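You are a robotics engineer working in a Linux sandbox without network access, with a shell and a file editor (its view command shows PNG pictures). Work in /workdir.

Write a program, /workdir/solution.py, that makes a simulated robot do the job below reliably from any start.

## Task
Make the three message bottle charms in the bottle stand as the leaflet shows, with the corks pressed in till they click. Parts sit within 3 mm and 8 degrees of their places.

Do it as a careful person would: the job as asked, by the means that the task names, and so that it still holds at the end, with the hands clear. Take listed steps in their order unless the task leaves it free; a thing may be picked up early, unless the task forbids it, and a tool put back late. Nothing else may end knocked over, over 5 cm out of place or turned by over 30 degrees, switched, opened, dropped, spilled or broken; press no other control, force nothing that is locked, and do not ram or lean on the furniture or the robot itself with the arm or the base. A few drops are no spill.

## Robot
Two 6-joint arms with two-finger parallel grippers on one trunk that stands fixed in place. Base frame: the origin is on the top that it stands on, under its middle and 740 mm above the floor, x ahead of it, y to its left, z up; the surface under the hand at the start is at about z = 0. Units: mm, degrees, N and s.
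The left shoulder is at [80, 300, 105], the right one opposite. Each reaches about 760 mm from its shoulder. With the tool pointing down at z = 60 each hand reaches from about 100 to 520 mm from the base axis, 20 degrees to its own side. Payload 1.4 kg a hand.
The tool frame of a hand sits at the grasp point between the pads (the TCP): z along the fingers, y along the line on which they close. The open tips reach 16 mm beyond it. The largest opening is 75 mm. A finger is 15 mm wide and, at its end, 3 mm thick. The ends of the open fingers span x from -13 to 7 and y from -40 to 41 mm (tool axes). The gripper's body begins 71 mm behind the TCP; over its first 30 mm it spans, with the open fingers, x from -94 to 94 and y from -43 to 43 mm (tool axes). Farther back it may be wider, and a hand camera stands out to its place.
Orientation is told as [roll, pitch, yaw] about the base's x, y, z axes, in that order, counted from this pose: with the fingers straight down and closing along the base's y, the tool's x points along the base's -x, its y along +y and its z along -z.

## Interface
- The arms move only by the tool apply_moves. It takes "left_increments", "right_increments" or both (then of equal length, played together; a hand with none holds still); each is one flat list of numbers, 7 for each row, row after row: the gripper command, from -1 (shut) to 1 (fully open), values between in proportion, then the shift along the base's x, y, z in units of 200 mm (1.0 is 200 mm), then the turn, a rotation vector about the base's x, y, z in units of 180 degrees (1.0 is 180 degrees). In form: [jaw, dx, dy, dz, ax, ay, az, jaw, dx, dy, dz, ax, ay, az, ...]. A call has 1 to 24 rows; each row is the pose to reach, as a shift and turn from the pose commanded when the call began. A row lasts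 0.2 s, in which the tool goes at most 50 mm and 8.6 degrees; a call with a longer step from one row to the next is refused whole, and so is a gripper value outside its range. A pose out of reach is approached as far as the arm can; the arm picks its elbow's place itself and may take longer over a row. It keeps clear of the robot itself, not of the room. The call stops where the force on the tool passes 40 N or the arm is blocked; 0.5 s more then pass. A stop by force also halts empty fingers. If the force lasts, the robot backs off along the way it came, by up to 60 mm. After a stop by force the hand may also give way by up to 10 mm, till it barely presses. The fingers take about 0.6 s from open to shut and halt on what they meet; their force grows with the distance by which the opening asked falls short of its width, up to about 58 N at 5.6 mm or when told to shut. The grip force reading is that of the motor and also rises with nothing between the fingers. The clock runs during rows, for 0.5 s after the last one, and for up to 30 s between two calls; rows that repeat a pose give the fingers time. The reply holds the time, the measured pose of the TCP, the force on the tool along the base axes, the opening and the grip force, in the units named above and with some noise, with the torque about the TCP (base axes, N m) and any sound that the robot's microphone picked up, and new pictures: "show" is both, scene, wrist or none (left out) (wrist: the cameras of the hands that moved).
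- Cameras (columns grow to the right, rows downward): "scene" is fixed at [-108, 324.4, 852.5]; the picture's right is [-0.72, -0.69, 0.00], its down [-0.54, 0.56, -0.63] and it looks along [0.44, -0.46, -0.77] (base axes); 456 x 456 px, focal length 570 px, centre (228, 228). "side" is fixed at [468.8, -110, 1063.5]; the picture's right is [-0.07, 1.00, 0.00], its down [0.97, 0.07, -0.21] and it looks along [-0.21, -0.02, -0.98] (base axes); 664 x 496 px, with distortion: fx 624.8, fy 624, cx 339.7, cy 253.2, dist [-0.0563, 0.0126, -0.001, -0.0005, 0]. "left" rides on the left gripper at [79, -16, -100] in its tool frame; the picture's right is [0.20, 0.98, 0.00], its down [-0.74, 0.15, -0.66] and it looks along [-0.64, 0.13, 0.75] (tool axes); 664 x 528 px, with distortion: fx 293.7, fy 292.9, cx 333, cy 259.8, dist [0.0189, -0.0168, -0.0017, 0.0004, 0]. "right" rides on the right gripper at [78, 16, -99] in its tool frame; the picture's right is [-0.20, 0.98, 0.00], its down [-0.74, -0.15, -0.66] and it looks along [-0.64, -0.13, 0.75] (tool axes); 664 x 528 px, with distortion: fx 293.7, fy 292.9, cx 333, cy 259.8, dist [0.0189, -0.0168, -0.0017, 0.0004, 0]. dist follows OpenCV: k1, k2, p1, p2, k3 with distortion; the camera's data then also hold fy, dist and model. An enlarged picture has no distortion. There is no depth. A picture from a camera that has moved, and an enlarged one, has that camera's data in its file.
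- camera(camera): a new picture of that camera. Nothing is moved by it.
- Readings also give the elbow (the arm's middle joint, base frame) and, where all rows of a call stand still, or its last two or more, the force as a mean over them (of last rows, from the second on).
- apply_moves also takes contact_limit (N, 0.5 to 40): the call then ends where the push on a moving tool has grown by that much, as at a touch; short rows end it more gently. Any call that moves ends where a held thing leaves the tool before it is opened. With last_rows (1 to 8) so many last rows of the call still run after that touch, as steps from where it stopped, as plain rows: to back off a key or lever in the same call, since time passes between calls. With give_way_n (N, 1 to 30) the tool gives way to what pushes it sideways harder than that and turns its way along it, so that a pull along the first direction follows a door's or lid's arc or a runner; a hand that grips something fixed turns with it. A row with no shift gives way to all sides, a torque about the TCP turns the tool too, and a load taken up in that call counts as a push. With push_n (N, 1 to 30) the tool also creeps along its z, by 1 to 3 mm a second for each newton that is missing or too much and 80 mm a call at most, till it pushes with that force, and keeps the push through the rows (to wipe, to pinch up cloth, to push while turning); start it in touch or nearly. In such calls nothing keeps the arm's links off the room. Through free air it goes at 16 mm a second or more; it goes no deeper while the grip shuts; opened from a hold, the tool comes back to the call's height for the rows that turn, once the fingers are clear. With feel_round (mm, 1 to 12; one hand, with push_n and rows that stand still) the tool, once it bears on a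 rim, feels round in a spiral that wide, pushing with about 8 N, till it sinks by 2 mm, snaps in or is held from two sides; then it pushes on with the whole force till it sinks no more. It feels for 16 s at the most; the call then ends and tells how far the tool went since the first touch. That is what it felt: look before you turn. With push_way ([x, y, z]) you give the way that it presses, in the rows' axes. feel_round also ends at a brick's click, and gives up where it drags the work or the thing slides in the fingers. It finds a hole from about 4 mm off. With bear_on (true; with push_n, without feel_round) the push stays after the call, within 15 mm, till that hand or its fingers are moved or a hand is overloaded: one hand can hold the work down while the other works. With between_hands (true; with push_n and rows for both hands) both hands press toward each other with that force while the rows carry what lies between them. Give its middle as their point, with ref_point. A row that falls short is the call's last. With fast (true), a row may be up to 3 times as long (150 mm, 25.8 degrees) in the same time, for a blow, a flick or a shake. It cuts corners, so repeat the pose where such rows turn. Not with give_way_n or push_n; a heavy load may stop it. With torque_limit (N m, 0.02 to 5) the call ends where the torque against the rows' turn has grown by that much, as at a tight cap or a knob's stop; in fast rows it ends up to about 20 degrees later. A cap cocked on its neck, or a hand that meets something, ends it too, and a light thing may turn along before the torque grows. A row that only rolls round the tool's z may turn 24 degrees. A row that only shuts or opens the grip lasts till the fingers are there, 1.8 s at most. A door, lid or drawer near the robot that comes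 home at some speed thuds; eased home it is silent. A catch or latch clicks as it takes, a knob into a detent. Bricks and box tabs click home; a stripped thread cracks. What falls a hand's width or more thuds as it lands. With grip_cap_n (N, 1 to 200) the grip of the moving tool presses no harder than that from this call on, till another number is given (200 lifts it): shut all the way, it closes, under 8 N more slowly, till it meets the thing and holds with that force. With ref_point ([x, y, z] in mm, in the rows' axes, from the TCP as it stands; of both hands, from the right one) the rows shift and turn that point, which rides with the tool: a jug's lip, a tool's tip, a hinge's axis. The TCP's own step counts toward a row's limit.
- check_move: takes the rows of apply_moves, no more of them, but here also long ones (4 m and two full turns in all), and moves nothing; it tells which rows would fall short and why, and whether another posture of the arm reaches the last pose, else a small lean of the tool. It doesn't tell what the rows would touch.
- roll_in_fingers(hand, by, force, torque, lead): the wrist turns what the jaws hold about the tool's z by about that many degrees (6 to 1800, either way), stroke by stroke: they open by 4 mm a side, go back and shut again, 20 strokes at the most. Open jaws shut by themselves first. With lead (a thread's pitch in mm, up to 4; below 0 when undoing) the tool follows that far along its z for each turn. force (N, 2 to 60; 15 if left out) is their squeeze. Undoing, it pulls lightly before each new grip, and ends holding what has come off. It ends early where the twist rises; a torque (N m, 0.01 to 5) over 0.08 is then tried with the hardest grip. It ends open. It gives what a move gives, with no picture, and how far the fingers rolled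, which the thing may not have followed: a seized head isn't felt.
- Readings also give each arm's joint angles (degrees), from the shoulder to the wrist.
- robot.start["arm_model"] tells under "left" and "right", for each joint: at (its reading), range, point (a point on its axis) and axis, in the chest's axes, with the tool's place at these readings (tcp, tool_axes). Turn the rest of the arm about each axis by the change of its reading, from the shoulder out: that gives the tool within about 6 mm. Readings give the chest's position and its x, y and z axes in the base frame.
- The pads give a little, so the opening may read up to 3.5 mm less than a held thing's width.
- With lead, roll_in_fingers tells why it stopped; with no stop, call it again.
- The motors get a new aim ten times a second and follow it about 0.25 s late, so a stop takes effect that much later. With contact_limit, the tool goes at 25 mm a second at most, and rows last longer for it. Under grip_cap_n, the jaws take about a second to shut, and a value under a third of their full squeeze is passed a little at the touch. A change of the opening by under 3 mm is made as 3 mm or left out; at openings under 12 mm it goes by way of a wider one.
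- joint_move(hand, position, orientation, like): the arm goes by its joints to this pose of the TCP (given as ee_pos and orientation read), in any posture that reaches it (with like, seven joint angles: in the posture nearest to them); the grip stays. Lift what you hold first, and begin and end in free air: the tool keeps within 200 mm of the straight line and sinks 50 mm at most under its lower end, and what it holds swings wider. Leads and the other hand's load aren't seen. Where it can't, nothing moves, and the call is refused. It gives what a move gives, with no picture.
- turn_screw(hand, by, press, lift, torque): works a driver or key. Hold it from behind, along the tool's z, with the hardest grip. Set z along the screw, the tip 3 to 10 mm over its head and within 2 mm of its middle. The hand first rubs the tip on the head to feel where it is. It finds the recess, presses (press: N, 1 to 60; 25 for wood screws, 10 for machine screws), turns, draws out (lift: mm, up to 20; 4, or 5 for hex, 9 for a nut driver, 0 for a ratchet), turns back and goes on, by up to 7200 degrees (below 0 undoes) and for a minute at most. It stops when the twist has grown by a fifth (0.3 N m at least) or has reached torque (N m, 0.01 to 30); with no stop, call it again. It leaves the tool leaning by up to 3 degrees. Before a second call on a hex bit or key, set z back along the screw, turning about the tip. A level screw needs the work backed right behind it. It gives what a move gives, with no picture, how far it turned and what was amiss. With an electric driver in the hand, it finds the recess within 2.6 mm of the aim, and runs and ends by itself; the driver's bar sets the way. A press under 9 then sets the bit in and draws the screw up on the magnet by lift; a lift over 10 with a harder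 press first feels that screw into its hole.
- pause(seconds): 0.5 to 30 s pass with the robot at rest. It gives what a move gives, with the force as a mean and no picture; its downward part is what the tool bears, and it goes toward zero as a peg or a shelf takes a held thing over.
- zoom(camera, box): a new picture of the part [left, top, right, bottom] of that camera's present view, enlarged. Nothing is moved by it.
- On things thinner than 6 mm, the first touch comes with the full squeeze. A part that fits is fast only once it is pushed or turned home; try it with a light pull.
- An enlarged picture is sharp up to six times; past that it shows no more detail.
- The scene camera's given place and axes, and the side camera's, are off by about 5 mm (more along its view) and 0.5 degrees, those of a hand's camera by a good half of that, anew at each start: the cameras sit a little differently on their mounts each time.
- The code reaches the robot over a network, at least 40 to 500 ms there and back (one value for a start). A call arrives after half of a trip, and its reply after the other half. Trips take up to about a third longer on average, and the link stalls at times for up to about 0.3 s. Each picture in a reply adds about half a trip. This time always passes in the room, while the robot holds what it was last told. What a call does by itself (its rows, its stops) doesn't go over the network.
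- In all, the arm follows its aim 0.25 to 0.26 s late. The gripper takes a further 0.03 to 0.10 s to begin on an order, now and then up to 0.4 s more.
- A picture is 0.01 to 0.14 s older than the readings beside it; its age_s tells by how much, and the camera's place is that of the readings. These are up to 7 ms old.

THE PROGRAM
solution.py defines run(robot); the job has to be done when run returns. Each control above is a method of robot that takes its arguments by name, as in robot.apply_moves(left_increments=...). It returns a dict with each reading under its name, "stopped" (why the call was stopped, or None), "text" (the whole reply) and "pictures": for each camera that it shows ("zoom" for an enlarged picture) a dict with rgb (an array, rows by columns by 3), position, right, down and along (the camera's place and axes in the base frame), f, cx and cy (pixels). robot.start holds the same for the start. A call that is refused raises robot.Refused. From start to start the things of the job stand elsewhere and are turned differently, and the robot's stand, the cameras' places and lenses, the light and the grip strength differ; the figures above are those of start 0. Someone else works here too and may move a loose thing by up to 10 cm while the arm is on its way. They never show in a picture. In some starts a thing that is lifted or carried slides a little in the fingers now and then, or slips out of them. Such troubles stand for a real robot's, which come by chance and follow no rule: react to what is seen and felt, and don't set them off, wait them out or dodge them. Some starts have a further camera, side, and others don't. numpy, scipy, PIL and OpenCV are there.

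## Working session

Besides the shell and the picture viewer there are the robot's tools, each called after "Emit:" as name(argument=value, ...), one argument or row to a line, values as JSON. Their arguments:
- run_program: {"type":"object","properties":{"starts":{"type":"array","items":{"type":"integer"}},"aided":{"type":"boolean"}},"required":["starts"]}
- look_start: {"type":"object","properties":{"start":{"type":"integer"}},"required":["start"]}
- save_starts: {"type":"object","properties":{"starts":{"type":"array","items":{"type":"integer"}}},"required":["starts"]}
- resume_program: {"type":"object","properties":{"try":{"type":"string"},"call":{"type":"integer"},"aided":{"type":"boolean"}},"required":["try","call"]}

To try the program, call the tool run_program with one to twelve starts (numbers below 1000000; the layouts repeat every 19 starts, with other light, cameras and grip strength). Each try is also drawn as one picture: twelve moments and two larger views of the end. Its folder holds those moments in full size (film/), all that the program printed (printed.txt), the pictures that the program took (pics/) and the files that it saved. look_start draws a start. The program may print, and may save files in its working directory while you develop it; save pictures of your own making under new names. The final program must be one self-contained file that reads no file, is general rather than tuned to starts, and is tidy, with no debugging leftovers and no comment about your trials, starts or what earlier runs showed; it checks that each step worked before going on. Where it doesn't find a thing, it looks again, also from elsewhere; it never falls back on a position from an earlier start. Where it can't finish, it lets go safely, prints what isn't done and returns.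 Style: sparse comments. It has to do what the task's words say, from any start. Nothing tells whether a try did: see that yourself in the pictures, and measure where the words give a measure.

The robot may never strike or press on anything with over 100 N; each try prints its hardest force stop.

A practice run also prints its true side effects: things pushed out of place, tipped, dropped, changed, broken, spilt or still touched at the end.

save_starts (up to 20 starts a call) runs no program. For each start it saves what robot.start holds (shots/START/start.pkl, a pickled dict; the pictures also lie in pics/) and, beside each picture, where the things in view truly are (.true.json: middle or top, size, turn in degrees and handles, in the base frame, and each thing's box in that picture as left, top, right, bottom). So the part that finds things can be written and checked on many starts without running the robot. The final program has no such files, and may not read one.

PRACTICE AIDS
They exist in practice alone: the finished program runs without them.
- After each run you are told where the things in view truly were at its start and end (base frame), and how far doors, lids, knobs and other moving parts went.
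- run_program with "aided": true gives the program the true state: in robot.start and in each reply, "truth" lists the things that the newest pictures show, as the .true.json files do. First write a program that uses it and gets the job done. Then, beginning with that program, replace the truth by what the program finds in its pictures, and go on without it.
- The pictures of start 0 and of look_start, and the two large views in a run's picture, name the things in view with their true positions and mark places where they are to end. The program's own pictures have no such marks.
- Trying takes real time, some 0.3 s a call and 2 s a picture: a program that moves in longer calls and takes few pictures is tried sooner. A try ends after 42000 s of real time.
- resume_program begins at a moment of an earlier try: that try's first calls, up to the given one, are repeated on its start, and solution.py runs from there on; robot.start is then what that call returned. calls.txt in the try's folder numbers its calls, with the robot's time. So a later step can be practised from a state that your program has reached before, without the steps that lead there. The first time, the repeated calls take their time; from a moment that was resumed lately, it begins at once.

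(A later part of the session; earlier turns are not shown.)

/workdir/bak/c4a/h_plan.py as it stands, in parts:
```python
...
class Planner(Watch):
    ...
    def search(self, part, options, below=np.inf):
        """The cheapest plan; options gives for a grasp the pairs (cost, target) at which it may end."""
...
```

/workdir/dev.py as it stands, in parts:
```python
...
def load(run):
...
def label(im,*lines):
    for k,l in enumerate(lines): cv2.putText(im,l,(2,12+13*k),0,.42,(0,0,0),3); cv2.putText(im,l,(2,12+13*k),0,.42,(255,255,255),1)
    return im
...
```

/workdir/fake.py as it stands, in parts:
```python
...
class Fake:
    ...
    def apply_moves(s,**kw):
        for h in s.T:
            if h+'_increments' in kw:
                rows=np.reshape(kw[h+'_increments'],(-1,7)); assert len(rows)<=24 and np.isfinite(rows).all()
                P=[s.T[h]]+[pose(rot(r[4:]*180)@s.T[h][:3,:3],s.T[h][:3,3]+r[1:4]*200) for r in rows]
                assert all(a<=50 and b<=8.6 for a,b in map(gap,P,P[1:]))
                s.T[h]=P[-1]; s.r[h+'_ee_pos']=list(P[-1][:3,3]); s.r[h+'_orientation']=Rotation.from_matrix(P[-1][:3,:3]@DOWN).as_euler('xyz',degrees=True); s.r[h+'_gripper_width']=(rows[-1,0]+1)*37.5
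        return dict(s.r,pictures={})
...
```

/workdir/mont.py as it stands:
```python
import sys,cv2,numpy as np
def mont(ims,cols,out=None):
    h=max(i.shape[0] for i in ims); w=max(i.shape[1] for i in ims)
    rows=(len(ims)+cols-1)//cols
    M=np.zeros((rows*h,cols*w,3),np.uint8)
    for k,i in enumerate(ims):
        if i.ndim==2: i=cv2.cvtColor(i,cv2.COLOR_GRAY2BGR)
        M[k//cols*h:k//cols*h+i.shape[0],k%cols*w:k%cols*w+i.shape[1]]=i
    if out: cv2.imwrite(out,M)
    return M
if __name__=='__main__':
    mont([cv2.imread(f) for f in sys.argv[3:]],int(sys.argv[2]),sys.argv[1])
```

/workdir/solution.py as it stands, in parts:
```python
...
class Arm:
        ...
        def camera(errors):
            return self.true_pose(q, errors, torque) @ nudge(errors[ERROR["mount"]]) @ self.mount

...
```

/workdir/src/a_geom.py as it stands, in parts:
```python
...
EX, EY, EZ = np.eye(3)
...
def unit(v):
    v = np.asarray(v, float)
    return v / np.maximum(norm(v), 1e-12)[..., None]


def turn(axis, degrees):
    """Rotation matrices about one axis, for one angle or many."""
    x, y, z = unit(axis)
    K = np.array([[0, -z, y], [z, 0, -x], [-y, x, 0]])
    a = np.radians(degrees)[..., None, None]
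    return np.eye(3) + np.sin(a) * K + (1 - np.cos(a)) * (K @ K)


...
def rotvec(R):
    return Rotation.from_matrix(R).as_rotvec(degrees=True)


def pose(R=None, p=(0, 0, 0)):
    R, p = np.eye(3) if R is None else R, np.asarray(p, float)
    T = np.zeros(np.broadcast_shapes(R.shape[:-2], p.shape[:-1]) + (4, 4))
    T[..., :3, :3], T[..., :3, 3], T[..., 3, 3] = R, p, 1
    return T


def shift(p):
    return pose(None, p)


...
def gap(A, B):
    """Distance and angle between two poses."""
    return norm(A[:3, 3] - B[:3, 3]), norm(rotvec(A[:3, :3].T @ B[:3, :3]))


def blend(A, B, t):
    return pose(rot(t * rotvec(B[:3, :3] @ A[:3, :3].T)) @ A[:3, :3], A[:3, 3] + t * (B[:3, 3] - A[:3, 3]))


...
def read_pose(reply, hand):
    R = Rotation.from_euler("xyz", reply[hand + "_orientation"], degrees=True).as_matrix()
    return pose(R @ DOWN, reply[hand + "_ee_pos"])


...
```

Emit:
run_program(
  starts=[203,241,260,279,298,317,336,355],
)

```text
start 203: the program ran to its end; ended at 472 s after 277 calls; force stops 0; side effects: none; picture: runs/041_start203/film.png
truly, at the start (base frame, mm): charm bottle middle [420.0, -13.0, 10.0], turned 89.0 degrees; pink glass pearl middle [223.0, -369.0, 7.0], turned -2.0 degrees; blue paper scroll middle [271.0, -566.0, 23.0], turned 58.0 degrees; charm bottle middle [382.0, 181.0, 10.0], turned 179.0 degrees; yellow glass pearl middle [288.0, -461.0, 15.0], turned 153.0 degrees; green paper scroll middle [225.0, -415.0, 23.0], turned 165.0 degrees; charm bottle middle [262.0, 120.0, 37.0], turned -113.0 degrees; teal glass pearl middle [240.0, -571.0, 15.0], turned -61.0 degrees; red paper scroll middle [237.0, -494.0, 23.0], turned -18.0 degrees; cork stopper middle [402.0, 86.0, 10.0], turned -101.0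 degrees; cork stopper middle [466.0, -57.0, 10.0], turned 8.0 degrees; cork stopper middle [209.0, 125.0, 18.0], turned 39.0 degrees; bottle charm leaflet middle [521.0, -321.0, 133.0], turned -91.0 degrees; floral fabric middle [288.0, 280.0, 22.0], its own corners [[220.0, 370.0, 5.0], [161.0, 274.0, 0.0], [300.0, 191.0, 24.0], [410.0, 196.0, 1.0]], 23% lying open; bottle stand middle [217.0, -247.0, 11.0], turned -90.0 degrees; purple paper scroll middle [317.0, -527.0, 23.0], turned -90.0 degrees
truly, at the end (base frame, mm): charm bottle middle [217.0, -247.0, 41.0], turned 174.0 degrees; pink glass pearl middle [223.0, -369.0, 7.0], turned -2.0 degrees; blue paper scroll middle [271.0, -566.0, 23.0], turned 58.0 degrees; charm bottle middle [217.0, -303.0, 41.0], turned -168.0 degrees; yellow glass pearl middle [288.0, -461.0, 15.0], turned 153.0 degrees; green paper scroll middle [225.0, -415.0, 23.0], turned 165.0 degrees; charm bottle middle [217.0, -191.0, 41.0], turned -173.0 degrees; teal glass pearl middle [240.0, -571.0, 15.0], turned -61.0 degrees; red paper scroll middle [237.0, -494.0, 23.0], turned -18.0 degrees; cork stopper middle [402.0, 86.0, 10.0], turned -101.0 degrees; cork stopper middle [466.0, -57.0, 10.0], turned 8.0 degrees; cork stopper middle [209.0, 125.0, 18.0], turned 39.0 degrees; floral fabric middle [282.0, 244.0, 21.0], its own corners [[224.0, 372.0, 3.0], [158.0, 275.0, 0.0], [315.0, 107.0, 14.0], [356.0, 123.0, 12.0]], 22% lying open; bottle stand middle [217.0, -247.0, 11.0], turned -90.0 degrees; bottle charm leaflet middle [521.0, -321.0, 133.0], turned -91.0 degrees
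fabric 10 False
Not done: the left charm was not seen upright with its eyelet to the front.
Not done: the middle charm was not seen upright with its eyelet to the front.
Not done: the right charm was not seen upright with its eyelet to the front.

start 241: the program ran to its end; ended at 507 s after 292 calls; force stops 0; side effects: cover fabric was pushed out of place; picture: runs/041_start241/film.png
truly, at the start (base frame, mm): charm bottle middle [420.0, -13.0, 10.0], turned 89.0 degrees; pink glass pearl middle [223.0, -369.0, 7.0], turned -2.0 degrees; blue paper scroll middle [271.0, -566.0, 23.0], turned 58.0 degrees; charm bottle middle [382.0, 181.0, 10.0], turned 179.0 degrees; yellow glass pearl middle [288.0, -461.0, 15.0], turned 153.0 degrees; green paper scroll middle [225.0, -415.0, 23.0], turned 165.0 degrees; charm bottle middle [262.0, 120.0, 37.0], turned -113.0 degrees; teal glass pearl middle [240.0, -571.0, 15.0], turned -61.0 degrees; red paper scroll middle [237.0, -494.0, 23.0], turned -18.0 degrees; cork stopper middle [402.0, 86.0, 10.0], turned -101.0 degrees; cork stopper middle [466.0, -57.0, 10.0], turned 8.0 degrees; cork stopper middle [209.0, 125.0, 18.0], turned 39.0 degrees; bottle charm leaflet middle [521.0, -321.0, 133.0], turned -91.0 degrees; floral fabric middle [288.0, 280.0, 22.0], its own corners [[221.0, 370.0, 5.0], [161.0, 274.0, 0.0], [300.0, 191.0, 24.0], [410.0, 196.0, 1.0]], 23% lying open; bottle stand middle [217.0, -247.0, 11.0], turned -90.0 degrees; purple paper scroll middle [317.0, -527.0, 23.0], turned -90.0 degrees
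truly, at the end (base frame, mm): charm bottle middle [217.0, -247.0, 41.0], turned -179.0 degrees; pink glass pearl middle [223.0, -369.0, 7.0], turned -2.0 degrees; blue paper scroll middle [271.0, -566.0, 23.0], turned 58.0 degrees; charm bottle middle [217.0, -303.0, 41.0], turned 122.0 degrees; yellow glass pearl middle [288.0, -461.0, 15.0], turned 153.0 degrees; green paper scroll middle [225.0, -415.0, 23.0], turned 165.0 degrees; charm bottle middle [217.0, -191.0, 41.0], turned -173.0 degrees; teal glass pearl middle [240.0, -571.0, 15.0], turned -61.0 degrees; red paper scroll middle [237.0, -494.0, 23.0], turned -18.0 degrees; cork stopper middle [402.0, 86.0, 10.0], turned -101.0 degrees; cork stopper middle [466.0, -57.0, 10.0], turned 8.0 degrees; cork stopper middle [209.0, 125.0, 18.0], turned 39.0 degrees; bottle stand middle [217.0, -247.0, 11.0], turned -90.0 degrees; floral fabric middle [366.0, 229.0, 16.0], its own corners [[248.0, 360.0, 0.0], [185.0, 266.0, 7.0], [465.0, 94.0, 8.0], [523.0, 134.0, 0.0]], 31% lying open; bottle charm leaflet middle [521.0, -321.0, 133.0], turned -91.0 degrees; black glass pearl middle [207.0, -477.0, 18.0], turned -90.0 degrees
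fabric 12 False
fabric 21 False
Not done: the left charm was not seen upright with its eyelet to the front.
Not done: the middle charm was not seen upright with its eyelet to the front.
Not done: the right charm was not seen upright with its eyelet to the front.

start 260: the program ran to its end; ended at 476 s after 261 calls; force stops 0; side effects: none; picture: runs/041_start260/film.png
truly, at the start (base frame, mm): charm bottle middle [420.0, -13.0, 10.0], turned 89.0 degrees; pink glass pearl middle [223.0, -369.0, 7.0], turned -2.0 degrees; blue paper scroll middle [271.0, -566.0, 23.0], turned 58.0 degrees; charm bottle middle [382.0, 181.0, 10.0], turned 179.0 degrees; yellow glass pearl middle [288.0, -461.0, 15.0], turned 153.0 degrees; green paper scroll middle [225.0, -415.0, 23.0], turned 165.0 degrees; charm bottle middle [262.0, 120.0, 37.0], turned -113.0 degrees; teal glass pearl middle [240.0, -571.0, 15.0], turned -61.0 degrees; red paper scroll middle [237.0, -494.0, 23.0], turned -18.0 degrees; cork stopper middle [402.0, 86.0, 10.0], turned -101.0 degrees; cork stopper middle [466.0, -57.0, 10.0], turned 8.0 degrees; cork stopper middle [209.0, 125.0, 18.0], turned 39.0 degrees; bottle charm leaflet middle [521.0, -321.0, 133.0], turned -91.0 degrees; floral fabric middle [288.0, 280.0, 22.0], its own corners [[221.0, 371.0, 5.0], [161.0, 274.0, 0.0], [300.0, 191.0, 23.0], [410.0, 196.0, 1.0]], 23% lying open; bottle stand middle [217.0, -247.0, 11.0], turned -90.0 degrees; purple paper scroll middle [317.0, -527.0, 23.0], turned -90.0 degrees
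truly, at the end (base frame, mm): charm bottle middle [217.0, -247.0, 41.0], turned -179.0 degrees; pink glass pearl middle [223.0, -369.0, 7.0], turned -2.0 degrees; blue paper scroll middle [271.0, -566.0, 23.0], turned 58.0 degrees; charm bottle middle [217.0, -303.0, 41.0], turned 123.0 degrees; yellow glass pearl middle [288.0, -461.0, 15.0], turned 153.0 degrees; green paper scroll middle [225.0, -415.0, 23.0], turned 165.0 degrees; charm bottle middle [217.0, -191.0, 41.0], turned -172.0 degrees; teal glass pearl middle [240.0, -571.0, 15.0], turned -61.0 degrees; red paper scroll middle [237.0, -494.0, 23.0], turned -18.0 degrees; cork stopper middle [402.0, 86.0, 10.0], turned -101.0 degrees; cork stopper middle [466.0, -57.0, 10.0], turned 8.0 degrees; cork stopper middle [209.0, 125.0, 18.0], turned 39.0 degrees; floral fabric middle [306.0, 267.0, 21.0], its own corners [[223.0, 372.0, 3.0], [153.0, 276.0, 0.0], [347.0, 143.0, 26.0], [453.0, 193.0, 3.0]], 27% lying open; bottle stand middle [217.0, -247.0, 11.0], turned -90.0 degrees; bottle charm leaflet middle [521.0, -321.0, 133.0], turned -91.0 degrees; black glass pearl middle [207.0, -477.0, 18.0], turned -90.0 degrees
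fabric 12 False
Not done: the left charm was not seen upright with its eyelet to the front.
Not done: the middle charm was not seen upright with its eyelet to the front.
Not done: the right charm was not seen upright with its eyelet to the front.

start 279: the program ran to its end; ended at 455 s after 256 calls; force stops 0; side effects: none; picture: runs/041_start279/film.png
truly, at the start (base frame, mm): charm bottle middle [420.0, -13.0, 10.0], turned 89.0 degrees; pink glass pearl middle [223.0, -369.0, 7.0], turned -2.0 degrees; blue paper scroll middle [271.0, -566.0, 23.0], turned 58.0 degrees; charm bottle middle [382.0, 181.0, 10.0], turned 179.0 degrees; yellow glass pearl middle [288.0, -461.0, 15.0], turned 153.0 degrees; green paper scroll middle [225.0, -415.0, 23.0], turned 165.0 degrees; charm bottle middle [262.0, 120.0, 37.0], turned -113.0 degrees; teal glass pearl middle [240.0, -571.0, 15.0], turned -61.0 degrees; red paper scroll middle [237.0, -494.0, 23.0], turned -18.0 degrees; cork stopper middle [402.0, 86.0, 10.0], turned -101.0 degrees; cork stopper middle [466.0, -57.0, 10.0], turned 8.0 degrees; cork stopper middle [209.0, 125.0, 18.0], turned 39.0 degrees; bottle charm leaflet middle [521.0, -321.0, 133.0], turned -91.0 degrees; floral fabric middle [288.0, 280.0, 22.0], its own corners [[221.0, 370.0, 6.0], [161.0, 274.0, 0.0], [300.0, 191.0, 24.0], [410.0, 196.0, 1.0]], 23% lying open; bottle stand middle [217.0, -247.0, 11.0], turned -90.0 degrees; purple paper scroll middle [317.0, -527.0, 23.0], turned -90.0 degrees
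truly, at the end (base frame, mm): charm bottle middle [217.0, -246.0, 41.0], turned -141.0 degrees; pink glass pearl middle [223.0, -369.0, 7.0], turned -2.0 degrees; blue paper scroll middle [271.0, -566.0, 23.0], turned 58.0 degrees; charm bottle middle [217.0, -303.0, 41.0], turned 151.0 degrees; yellow glass pearl middle [288.0, -461.0, 15.0], turned 153.0 degrees; green paper scroll middle [225.0, -415.0, 23.0], turned 165.0 degrees; charm bottle middle [217.0, -191.0, 41.0], turned -168.0 degrees; teal glass pearl middle [240.0, -571.0, 15.0], turned -61.0 degrees; red paper scroll middle [237.0, -494.0, 23.0], turned -18.0 degrees; cork stopper middle [402.0, 86.0, 10.0], turned -101.0 degrees; cork stopper middle [466.0, -57.0, 10.0], turned 8.0 degrees; cork stopper middle [209.0, 125.0, 18.0], turned 39.0 degrees; floral fabric middle [317.0, 255.0, 20.0], its own corners [[221.0, 371.0, 1.0], [148.0, 286.0, 0.0], [429.0, 131.0, 0.0], [477.0, 182.0, 0.0]], 26% lying open; bottle stand middle [217.0, -247.0, 11.0], turned -90.0 degrees; bottle charm leaflet middle [521.0, -321.0, 133.0], turned -91.0 degrees; black glass pearl middle [207.0, -477.0, 18.0], turned -90.0 degrees
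fabric 11 False
Not done: the left charm was not seen upright with its eyelet to the front.
Not done: the middle charm was not seen upright with its eyelet to the front.
Not done: the right charm was not seen upright with its eyelet to the front.

start 298: the program ran to its end; ended at 419 s after 249 calls; force stops 0; side effects: none; picture: runs/041_start298/film.png
truly, at the start (base frame, mm): charm bottle middle [420.0, -13.0, 10.0], turned 89.0 degrees; pink glass pearl middle [223.0, -369.0, 7.0], turned -2.0 degrees; blue paper scroll middle [271.0, -566.0, 23.0], turned 58.0 degrees; charm bottle middle [382.0, 181.0, 10.0], turned 179.0 degrees; yellow glass pearl middle [288.0, -461.0, 15.0], turned 153.0 degrees; green paper scroll middle [225.0, -415.0, 23.0], turned 165.0 degrees; charm bottle middle [262.0, 120.0, 37.0], turned -113.0 degrees; teal glass pearl middle [240.0, -571.0, 15.0], turned -61.0 degrees; red paper scroll middle [237.0, -494.0, 23.0], turned -18.0 degrees; cork stopper middle [402.0, 86.0, 10.0], turned -101.0 degrees; cork stopper middle [466.0, -57.0, 10.0], turned 8.0 degrees; cork stopper middle [209.0, 125.0, 18.0], turned 39.0 degrees; bottle charm leaflet middle [521.0, -321.0, 133.0], turned -91.0 degrees; floral fabric middle [288.0, 280.0, 22.0], its own corners [[221.0, 370.0, 5.0], [161.0, 274.0, 0.0], [300.0, 191.0, 24.0], [410.0, 196.0, 1.0]], 23% lying open; bottle stand middle [217.0, -247.0, 11.0], turned -90.0 degrees; purple paper scroll middle [317.0, -527.0, 23.0], turned -90.0 degrees
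truly, at the end (base frame, mm): charm bottle middle [217.0, -247.0, 41.0], turned -140.0 degrees; pink glass pearl middle [223.0, -369.0, 7.0], turned -2.0 degrees; blue paper scroll middle [271.0, -566.0, 23.0], turned 58.0 degrees; charm bottle middle [217.0, -303.0, 41.0], turned 116.0 degrees; yellow glass pearl middle [288.0, -461.0, 15.0], turned 153.0 degrees; green paper scroll middle [225.0, -415.0, 23.0], turned 165.0 degrees; charm bottle middle [217.0, -191.0, 41.0], turned -171.0 degrees; teal glass pearl middle [240.0, -571.0, 15.0], turned -61.0 degrees; red paper scroll middle [237.0, -494.0, 23.0], turned -18.0 degrees; cork stopper middle [402.0, 86.0, 10.0], turned -101.0 degrees; cork stopper middle [466.0, -57.0, 10.0], turned 8.0 degrees; cork stopper middle [209.0, 125.0, 18.0], turned 39.0 degrees; floral fabric middle [289.0, 280.0, 22.0], its own corners [[221.0, 370.0, 5.0], [161.0, 274.0, 0.0], [303.0, 187.0, 22.0], [421.0, 200.0, 3.0]], 23% lying open; bottle stand middle [217.0, -247.0, 11.0], turned -90.0 degrees; bottle charm leaflet middle [521.0, -321.0, 133.0], turned -91.0 degrees; black glass pearl middle [207.0, -477.0, 18.0], turned -90.0 degrees
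fabric 13 False
Not done: the left charm was not seen upright with its eyelet to the front.
Not done: the middle charm was not seen upright with its eyelet to the front.
Not done: the right charm was not seen upright with its eyelet to the front.

start 317: the program ran to its end; ended at 416 s after 247 calls; force stops 0; side effects: none; picture: runs/041_start317/film.png
truly, at the start (base frame, mm): charm bottle middle [420.0, -13.0, 10.0], turned 89.0 degrees; blue paper scroll middle [271.0, -566.0, 23.0], turned 58.0 degrees; charm bottle middle [382.0, 181.0, 10.0], turned 179.0 degrees; yellow glass pearl middle [288.0, -461.0, 15.0], turned 153.0 degrees; green paper scroll middle [225.0, -415.0, 23.0], turned 165.0 degrees; charm bottle middle [262.0, 120.0, 37.0], turned -113.0 degrees; teal glass pearl middle [240.0, -571.0, 15.0], turned -61.0 degrees; red paper scroll middle [237.0, -494.0, 23.0], turned -18.0 degrees; cork stopper middle [402.0, 86.0, 10.0], turned -101.0 degrees; cork stopper middle [466.0, -57.0, 10.0], turned 8.0 degrees; cork stopper middle [209.0, 125.0, 18.0], turned 39.0 degrees; bottle charm leaflet middle [521.0, -321.0, 133.0], turned -91.0 degrees; floral fabric middle [288.0, 280.0, 22.0], its own corners [[221.0, 370.0, 5.0], [161.0, 274.0, 0.0], [300.0, 191.0, 24.0], [410.0, 196.0, 1.0]], 23% lying open; bottle stand middle [217.0, -247.0, 11.0], turned -90.0 degrees; purple paper scroll middle [317.0, -527.0, 23.0], turned -90.0 degrees; scroll board middle [257.0, -502.0, 9.0], turned -90.0 degrees
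truly, at the end (base frame, mm): charm bottle middle [217.0, -247.0, 41.0], turned -179.0 degrees; blue paper scroll middle [271.0, -566.0, 23.0], turned 58.0 degrees; charm bottle middle [217.0, -303.0, 41.0], turned -168.0 degrees; yellow glass pearl middle [288.0, -461.0, 15.0], turned 153.0 degrees; green paper scroll middle [225.0, -415.0, 23.0], turned 165.0 degrees; charm bottle middle [217.0, -191.0, 41.0], turned -172.0 degrees; teal glass pearl middle [240.0, -571.0, 15.0], turned -61.0 degrees; red paper scroll middle [237.0, -494.0, 23.0], turned -18.0 degrees; cork stopper middle [402.0, 86.0, 10.0], turned -101.0 degrees; cork stopper middle [466.0, -57.0, 10.0], turned 8.0 degrees; cork stopper middle [209.0, 125.0, 18.0], turned 39.0 degrees; floral fabric middle [289.0, 281.0, 22.0], its own corners [[221.0, 370.0, 6.0], [161.0, 274.0, 0.0], [302.0, 189.0, 22.0], [412.0, 200.0, 2.0]], 23% lying open; bottle stand middle [217.0, -247.0, 11.0], turned -90.0 degrees; bottle charm leaflet middle [521.0, -321.0, 133.0], turned -91.0 degrees
fabric 11 False
Not done: the left charm was not seen upright with its eyelet to the front.
Not done: the middle charm was not seen upright with its eyelet to the front.
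Not done: the right charm was not seen upright with its eyelet to the front.

start 336: the program ran to its end; ended at 1406 s after 831 calls; force stops 0; side effects: cover fabric was pushed out of place; cover fabric is still touched; picture: runs/041_start336/film.png
truly, at the start (base frame, mm): charm bottle middle [420.0, -13.0, 10.0], turned 89.0 degrees; blue paper scroll middle [271.0, -566.0, 23.0], turned 58.0 degrees; charm bottle middle [382.0, 181.0, 10.0], turned 179.0 degrees; yellow glass pearl middle [288.0, -461.0, 15.0], turned 153.0 degrees; green paper scroll middle [225.0, -415.0, 23.0], turned 165.0 degrees; charm bottle middle [262.0, 120.0, 37.0], turned -113.0 degrees; teal glass pearl middle [240.0, -571.0, 15.0], turned -61.0 degrees; red paper scroll middle [237.0, -494.0, 23.0], turned -18.0 degrees; cork stopper middle [402.0, 86.0, 10.0], turned -101.0 degrees; cork stopper middle [466.0, -57.0, 10.0], turned 8.0 degrees; cork stopper middle [209.0, 125.0, 18.0], turned 39.0 degrees; bottle charm leaflet middle [521.0, -321.0, 133.0], turned -91.0 degrees; floral fabric middle [288.0, 280.0, 22.0], its own corners [[221.0, 370.0, 5.0], [161.0, 274.0, 0.0], [300.0, 191.0, 24.0], [410.0, 196.0, 1.0]], 23% lying open; bottle stand middle [217.0, -247.0, 11.0], turned -90.0 degrees; purple paper scroll middle [317.0, -527.0, 23.0], turned -90.0 degrees; scroll board middle [257.0, -502.0, 9.0], turned -90.0 degrees
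truly, at the end (base frame, mm): charm bottle middle [177.0, -333.0, 46.0], turned 170.0 degrees; blue paper scroll middle [271.0, -567.0, 23.0], turned 58.0 degrees; charm bottle middle [125.0, -221.0, 10.0], turned 30.0 degrees; yellow glass pearl middle [288.0, -461.0, 15.0], turned 153.0 degrees; green paper scroll middle [225.0, -415.0, 23.0], turned 165.0 degrees; charm bottle middle [185.0, -278.0, 43.0], turned -180.0 degrees; teal glass pearl middle [240.0, -571.0, 15.0], turned -60.0 degrees; red paper scroll middle [237.0, -494.0, 23.0], turned -18.0 degrees; cork stopper middle [422.0, 82.0, 10.0], turned -11.0 degrees; cork stopper middle [466.0, -57.0, 10.0], turned 8.0 degrees; cork stopper middle [209.0, 126.0, 18.0], turned 45.0 degrees; floral fabric middle [142.0, -248.0, 33.0], its own corners [[203.0, -379.0, 67.0], [206.0, -244.0, 26.0], [98.0, -128.0, 0.0], [131.0, -176.0, 13.0]], 14% lying open; bottle stand middle [177.0, -336.0, 16.0], turned -98.0 degrees; bottle charm leaflet middle [521.0, -321.0, 133.0], turned -91.0 degrees
fabric 10 False
fabric 22 False
T279 install bottle 2 the fingers missed the bottle
T409 install bottle 2 the bottle does not go in
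T473 install bottle 2 the bottle is not in the stand
T518 install bottle 2 the stand was not found again
T645 install bottle 2 no loose bottle was found
T830 install bottle 2 no loose bottle was found
Not done: the left charm was not seen upright with its eyelet to the front.
Not done: the middle charm was not seen upright with its eyelet to the front.
Not done: the right charm lacks its bottle.

start 355: the program ran to its end; ended at 486 s after 255 calls; force stops 0; side effects: none; picture: runs/041_start355/film.png
truly, at the start (base frame, mm): charm bottle middle [420.0, -13.0, 10.0], turned 89.0 degrees; pink glass pearl middle [223.0, -369.0, 7.0], turned -2.0 degrees; blue paper scroll middle [271.0, -566.0, 23.0], turned 58.0 degrees; charm bottle middle [382.0, 181.0, 10.0], turned 179.0 degrees; yellow glass pearl middle [288.0, -461.0, 15.0], turned 153.0 degrees; green paper scroll middle [225.0, -415.0, 23.0], turned 165.0 degrees; charm bottle middle [262.0, 120.0, 37.0], turned -113.0 degrees; red paper scroll middle [237.0, -494.0, 23.0], turned -18.0 degrees; cork stopper middle [402.0, 86.0, 10.0], turned -101.0 degrees; cork stopper middle [466.0, -57.0, 10.0], turned 8.0 degrees; cork stopper middle [209.0, 125.0, 18.0], turned 39.0 degrees; bottle charm leaflet middle [521.0, -321.0, 133.0], turned -91.0 degrees; floral fabric middle [288.0, 280.0, 22.0], its own corners [[221.0, 371.0, 5.0], [161.0, 274.0, 0.0], [300.0, 191.0, 23.0], [410.0, 196.0, 1.0]], 23% lying open; bottle stand middle [217.0, -247.0, 11.0], turned -90.0 degrees; purple paper scroll middle [317.0, -527.0, 23.0], turned -90.0 degrees; scroll board middle [257.0, -502.0, 9.0], turned -90.0 degrees
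truly, at the end (base frame, mm): charm bottle middle [217.0, -247.0, 41.0], turned -179.0 degrees; pink glass pearl middle [223.0, -369.0, 7.0], turned -2.0 degrees; blue paper scroll middle [271.0, -566.0, 23.0], turned 58.0 degrees; charm bottle middle [217.0, -303.0, 41.0], turned 113.0 degrees; yellow glass pearl middle [288.0, -461.0, 15.0], turned 153.0 degrees; green paper scroll middle [225.0, -415.0, 23.0], turned 165.0 degrees; charm bottle middle [217.0, -191.0, 41.0], turned -173.0 degrees; red paper scroll middle [237.0, -494.0, 23.0], turned -18.0 degrees; cork stopper middle [402.0, 86.0, 10.0], turned -101.0 degrees; cork stopper middle [466.0, -57.0, 10.0], turned 8.0 degrees; cork stopper middle [209.0, 125.0, 18.0], turned 39.0 degrees; floral fabric middle [288.0, 280.0, 22.0], its own corners [[221.0, 370.0, 5.0], [161.0, 274.0, 0.0], [300.0, 190.0, 23.0], [410.0, 196.0, 2.0]], 23% lying open; bottle stand middle [217.0, -247.0, 11.0], turned -90.0 degrees; bottle charm leaflet middle [521.0, -321.0, 133.0], turned -91.0 degrees
Not done: the left charm was not seen upright with its eyelet to the front.
Not done: the middle charm was not seen upright with its eyelet to the front.
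Not done: the right charm was not seen upright with its eyelet to the front.
```

```bash
cd /workdir; cat > t65.py <<'E'
from dev import *
import re
ims=[]
for s in sys.argv[2:]:
    run=f'{sys.argv[1]}_start{s}'; V=load(run); L=open(f'runs/{run}/log.txt').read().split('\n')
    i=next(k for k,l in enumerate(L) if 'LIFT CAUGHT' in l)
    k0=[int(re.search(r'look v(\d+)',x).group(1)) for x in L[:i] if ' look v' in x][-1]
    ks=[k for k in range(k0,len(V)) if V[k]['tag']=='wide'][:7]
    for k in ks:
        im=cv2.imread(V[k]['file'])[0:340,160:520]
        ims.append(label(cv2.resize(im,(198,187),interpolation=cv2.INTER_AREA),f"{s} v{k} n{V[k]['n']}",'%s'%V[k]['tool'][:3,3].round()))
mont(ims,7,'v/a.png')
E
python3 t65.py 041 298 317 260 279 203 241 336
```

```text
(no output)
```

View /workdir/v/a.png

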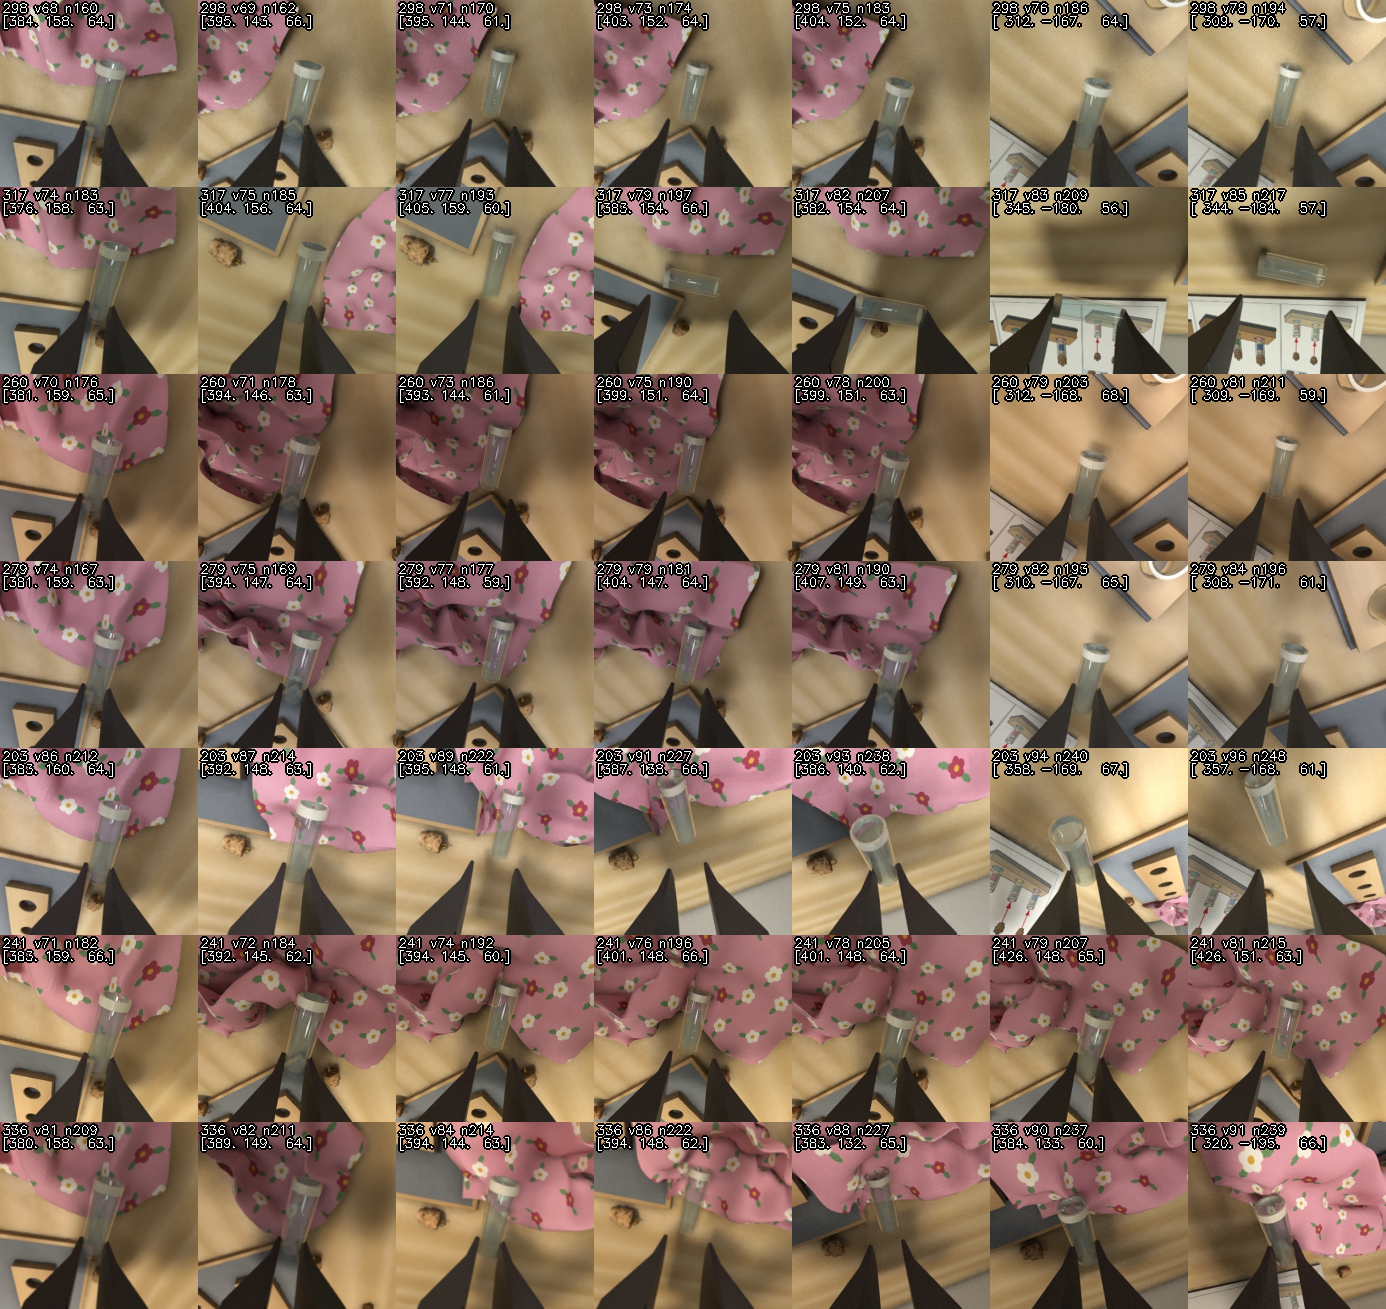

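```bash
cd /workdir; cat > t66.py <<'E'
from dev import *
import re
ims=[]
for run in '038_start184 041_start355 041_start298 041_start317 038_start203 041_start260 041_start241 041_start336'.split():
    V=load(run); L=open(f'runs/{run}/log.txt').read().split('\n')
    i=next(k for k,l in enumerate(L) if 'LIFT' in l and any('PLAN bottle' in x and ' 18' in x[:60] for x in L[max(k-22,0):k]))
    k0=[int(re.search(r'look v(\d+)',x).group(1)) for x in L[:i] if ' look v' in x][-2]
    im=cv2.imread(V[k0+1]['file'])[30:400,170:510]
    ims.append(label(im.copy(),f"{run} v{k0+1}"))
    j=max(k for k in range(i) if 'jaw 0' in L[k])
    print(run,[re.sub(r'\s+',' ',x[x.index(']')+1:])[:70] for x in L[j-2:j+1]])
mont(ims,4,'v/a.png')
E
python3 t66.py
```

```text
038_start184 [' line left left [-0.04 0.42 0.11] 0.23 F [-0.6 -0.9 0.3] w 34.0', ' line left left [ 0.51 0.06 -0.11] 0.23 F [ 0.4 -0.8 0.2] w 34.0', " jaw 0 {'grip_cap_n': 35} 19.1 34.7"]
041_start355 [' line left left [-0.48 -0.14 -0.39] 0.37 F [-0.5 0.4 0.4] w 33.1', ' line left left [ 0.31 -0.13 -0.41] 0.37 F [0.2 0.2 0.3] w 33.1', " jaw 0 {'grip_cap_n': 35} 19.2 34.8"]
041_start298 [' line left left [-1.07 -0.49 0.32] 0.10 F [ 0.3 0.1 -0.2] w 34.0', ' line left left [ 0.42 -0.88 0.89] 0.08 F [ 0.2 -0.4 1. ] w 34.0', " jaw 0 {'grip_cap_n': 35} 19.2 34.4"]
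041_start317 [' line left left [-0.18 0.19 0.26] 0.23 F [ 2.2 -1.3 0.5] w 35.1', ' line left left [ 0.1 -0.33 -0.26] 0.48 F [-0.7 0.5 0.6] w 35.1', " jaw 0 {'grip_cap_n': 35} 19.0 33.9"]
038_start203 [' line left left [-0.27 -0.42 0.16] 0.28 F [ 0.3 -0.5 1.1] w 33.0', ' line left left [-0.33 -0.77 0.01] 0.22 F [0. 0. 0.9] w 33.0', " jaw 0 {'grip_cap_n': 35} 18.7 35.2"]
041_start260 [' line left left [-0.86 -0.67 -0.71] 0.47 F [0.8 0.3 1. ] w 35.0', ' line left left [-0.91 -0.42 -0.81] 0.50 F [-4.6 3.1 0.2] w 35.0', " jaw 0 {'grip_cap_n': 35} 19.0 33.9"]
041_start241 [' line left left [0.2 0.34 0.42] 0.41 F [0.1 0.2 0. ] w 33.0', ' line left left [0.2 0.43 0.19] 0.48 F [ 4.8 -1.4 0.4] w 33.0', " jaw 0 {'grip_cap_n': 35} 19.2 34.9"]Traceback (most recent call last):
  File "/workdir/t66.py", line 6, in <module>
    i=next(k for k,l in enumerate(L) if 'LIFT' in l and any('PLAN bottle' in x and ' 18' in x[:60] for x in L[max(k-22,0):k]))
StopIteration
```

```bash
cd /workdir; sed -i 's/ 041_start336//' t66.py; python3 t66.py >/dev/null
```

```text
(no output)
```

View /workdir/v/a.png

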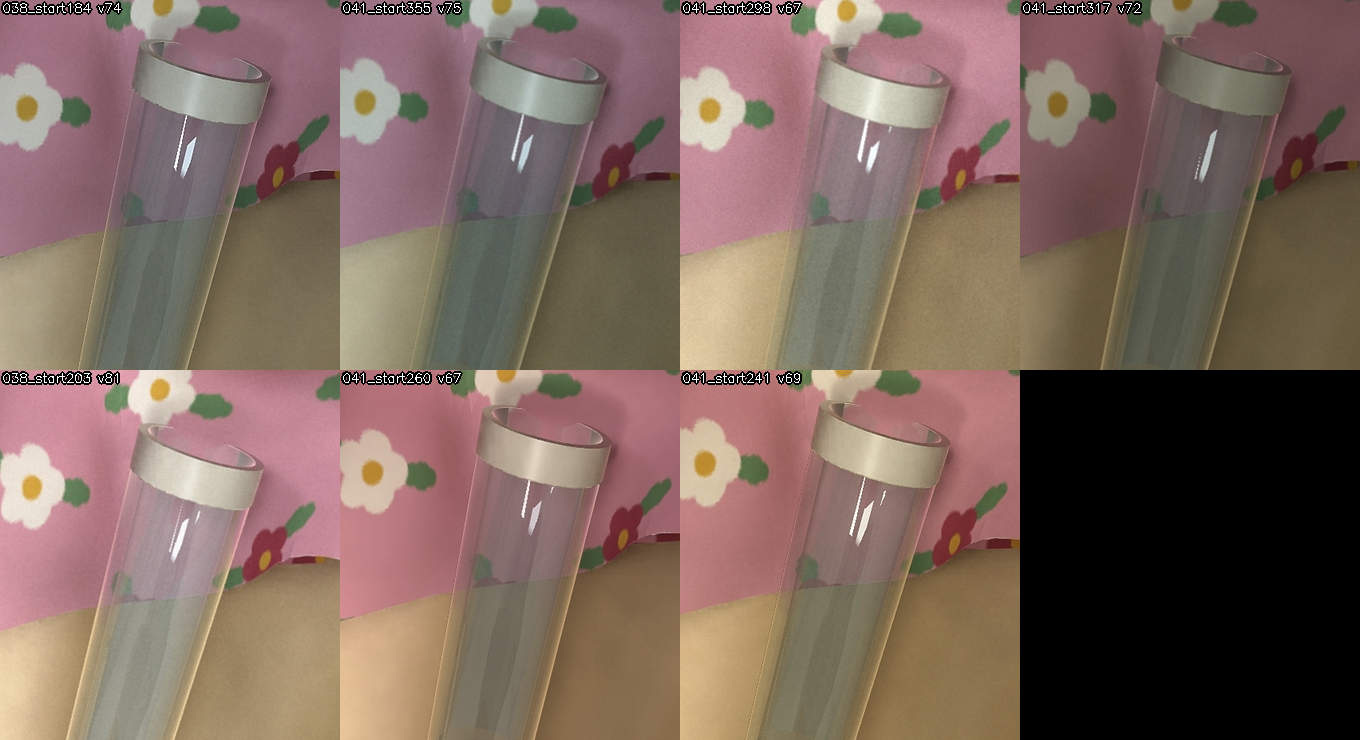

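```bash
cd /workdir; for r in 041_start241 041_start336 041_start260 041_start279 041_start203; do grep -B6 -m1 "LIFT CAUGHT" runs/$r/log.txt | grep "jaw 0" | cut -c1-8 | tr '\n' ' '; echo $r; done
cat > mk.py <<'E'
# mk.py "steps": a raw experiment from a resumed moment; steps are (rows, options) in the tool's frame at the start
import sys
open('solution.py','w').write(open('src/a_geom.py').read()+'''
def run(robot):
    T0=read_pose(robot.start,'left'); S=dict(T=T0); ims=[]
    out=unit(T0[:3,0]*(1,1,0)); side=np.cross(EZ,out)
    def at(a=0,s=0,z=0,pitch=0,roll=0,yaw=0):
        p=T0[:3,3]+12*T0[:3,2]
        return shift(p+a*out+s*side+z*EZ)@pose(turn(EZ,yaw)@turn(side,pitch)@turn(out,roll))@shift(-p)@T0
    def go(*poses,step=10,jaw=-1,**kw):
        P=[];A=S['T']
        for B in poses:
            f,t=gap(A,B); n=int(max(f/step,t/(24 if kw.get('fast') else 8)))+1
            P+=[blend(A,B,(k+1)/n) for k in range(n)]; A=B
        P+=[A]
        for k in range(0,len(P),24):
            rows=[[jaw,*(T[:3,3]-S['T'][:3,3])/200,*rotvec(T[:3,:3]@S['T'][:3,:3].T)/180] for T in P[k:k+24]]
            r=robot.apply_moves(left_increments=np.ravel(rows).tolist(),**kw); S['T']=P[k:k+24][-1]
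            if r['stopped'] or 'short by' in r['text']: print(r['stopped'],re.findall('short by.*',r['text']))
    def shot():
        ims.append(cv2.resize(robot.camera(camera='left')['pictures']['left']['rgb'][0:340,160:520,::-1],(198,187),interpolation=cv2.INTER_AREA))
    '''+sys.argv[1]+'''
    cv2.imwrite('exp.png',np.hstack(ims))
''')
E
cat > ex.py <<'E'
import sys,glob,cv2
from mont import mont
fs=sorted(glob.glob('runs/*/exp.png'))[-int(sys.argv[1]):]; print(fs)
mont([cv2.imread(f) for f in fs],1,'v/a.png')
E
python3 mk.py "go(at(z=42),step=140,fast=True); shot(); go(at(z=60),at(z=70,pitch=40)); shot(); go(at(z=80,pitch=60,a=-20)); shot(); go(at(z=80,pitch=60,a=-50)); shot(); go(at(z=80,a=-50)); shot()"
```

```text
[179 382 041_start241
041_start336
[173 369 041_start260
[164 368 041_start279
[209 411 041_start203
```

```bash
cd /workdir; ls; wc -l src/*; cat mk.py; cat ex.py; cat build.sh
```

```text
__pycache__
b1.txt
b2.txt
bak
bench.py
big.py
build.sh
cases.py
dev.py
e1.py
ed.py
ex.py
fake.py
fits.py
ins.py
lg.sh
log.txt
mk.py
mont.py
old_geom.py
old_view.py
peers.py
pics
replan.py
res.sh
runs
shots
slips.py
solution.py
src
start0
t1.py
t10.py
t11.py
t12.py
t13.py
t14.py
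t15.py
t16.py
t17.py
t18.py
t19.py
t2.py
t20.py
t21.py
t22.py
t23.py
t24.py
t25.py
t26.py
t3.py
t30.py
t31.py
t32.py
t33.py
t34.py
t35.py
t36.py
t37.py
t38.py
t39.py
t4.py
t40.py
t41.py
t42.py
t43.py
t44.py
t45.py
t46.py
t47.py
t48.py
t49.py
t5.py
t50.py
t51.py
t52.py
t53.py
t54.py
t55.py
t56.py
t57.py
t6.py
t60.py
t61.py
t62.py
t63.py
t64.py
t65.py
t66.py
t7.py
t8.py
t9.py
tab.py
tf.py
tg.py
tl.py
tn.py
tr.py
v
vs.py
wig.py
wrapl.py
   186 src/a_geom.py
    86 src/b_view.py
   296 src/c_room.py
   534 src/d_parts.py
   282 src/e_arm.py
   238 src/f_cell.py
   235 src/g_sight.py
   274 src/h_plan.py
   366 src/i_job.py
     6 src/w_run.py
    45 src/x_collect.py
   134 src/x_dev.py
     5 src/x_exp.py
    49 src/x_fing.py
    14 src/x_fric.py
    22 src/x_inj.py
     2 src/x_only.py
    47 src/x_pinch.py
    13 src/x_res.py
    24 src/x_restore.py
  2858 total
# mk.py "steps": a raw experiment from a resumed moment; steps are (rows, options) in the tool's frame at the start
import sys
open('solution.py','w').write(open('src/a_geom.py').read()+'''
def run(robot):
    T0=read_pose(robot.start,'left'); S=dict(T=T0); ims=[]
    out=unit(T0[:3,0]*(1,1,0)); side=np.cross(EZ,out)
    def at(a=0,s=0,z=0,pitch=0,roll=0,yaw=0):
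        p=T0[:3,3]+12*T0[:3,2]
        return shift(p+a*out+s*side+z*EZ)@pose(turn(EZ,yaw)@turn(side,pitch)@turn(out,roll))@shift(-p)@T0
    def go(*poses,step=10,jaw=-1,**kw):
        P=[];A=S['T']
        for B in poses:
            f,t=gap(A,B); n=int(max(f/step,t/(24 if kw.get('fast') else 8)))+1
            P+=[blend(A,B,(k+1)/n) for k in range(n)]; A=B
        P+=[A]
        for k in range(0,len(P),24):
            rows=[[jaw,*(T[:3,3]-S['T'][:3,3])/200,*rotvec(T[:3,:3]@S['T'][:3,:3].T)/180] for T in P[k:k+24]]
            r=robot.apply_moves(left_increments=np.ravel(rows).tolist(),**kw); S['T']=P[k:k+24][-1]
            if r['stopped'] or 'short by' in r['text']: print(r['stopped'],re.findall('short by.*',r['text']))
    def shot():
        ims.append(cv2.resize(robot.camera(camera='left')['pictures']['left']['rgb'][0:340,160:520,::-1],(198,187),interpolation=cv2.INTER_AREA))
    '''+sys.argv[1]+'''
    cv2.imwrite('exp.png',np.hstack(ims))
''')
import sys,glob,cv2
from mont import mont
fs=sorted(glob.glob('runs/*/exp.png'))[-int(sys.argv[1]):]; print(fs)
mont([cv2.imread(f) for f in fs],1,'v/a.png')
#!/bin/bash
# usage: build.sh [extra src names]
cd /workdir; cat src/[a-w]_*.py $(for n in "$@"; do echo src/$n.py; done) > solution.py; python3 -m py_compile solution.py
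```

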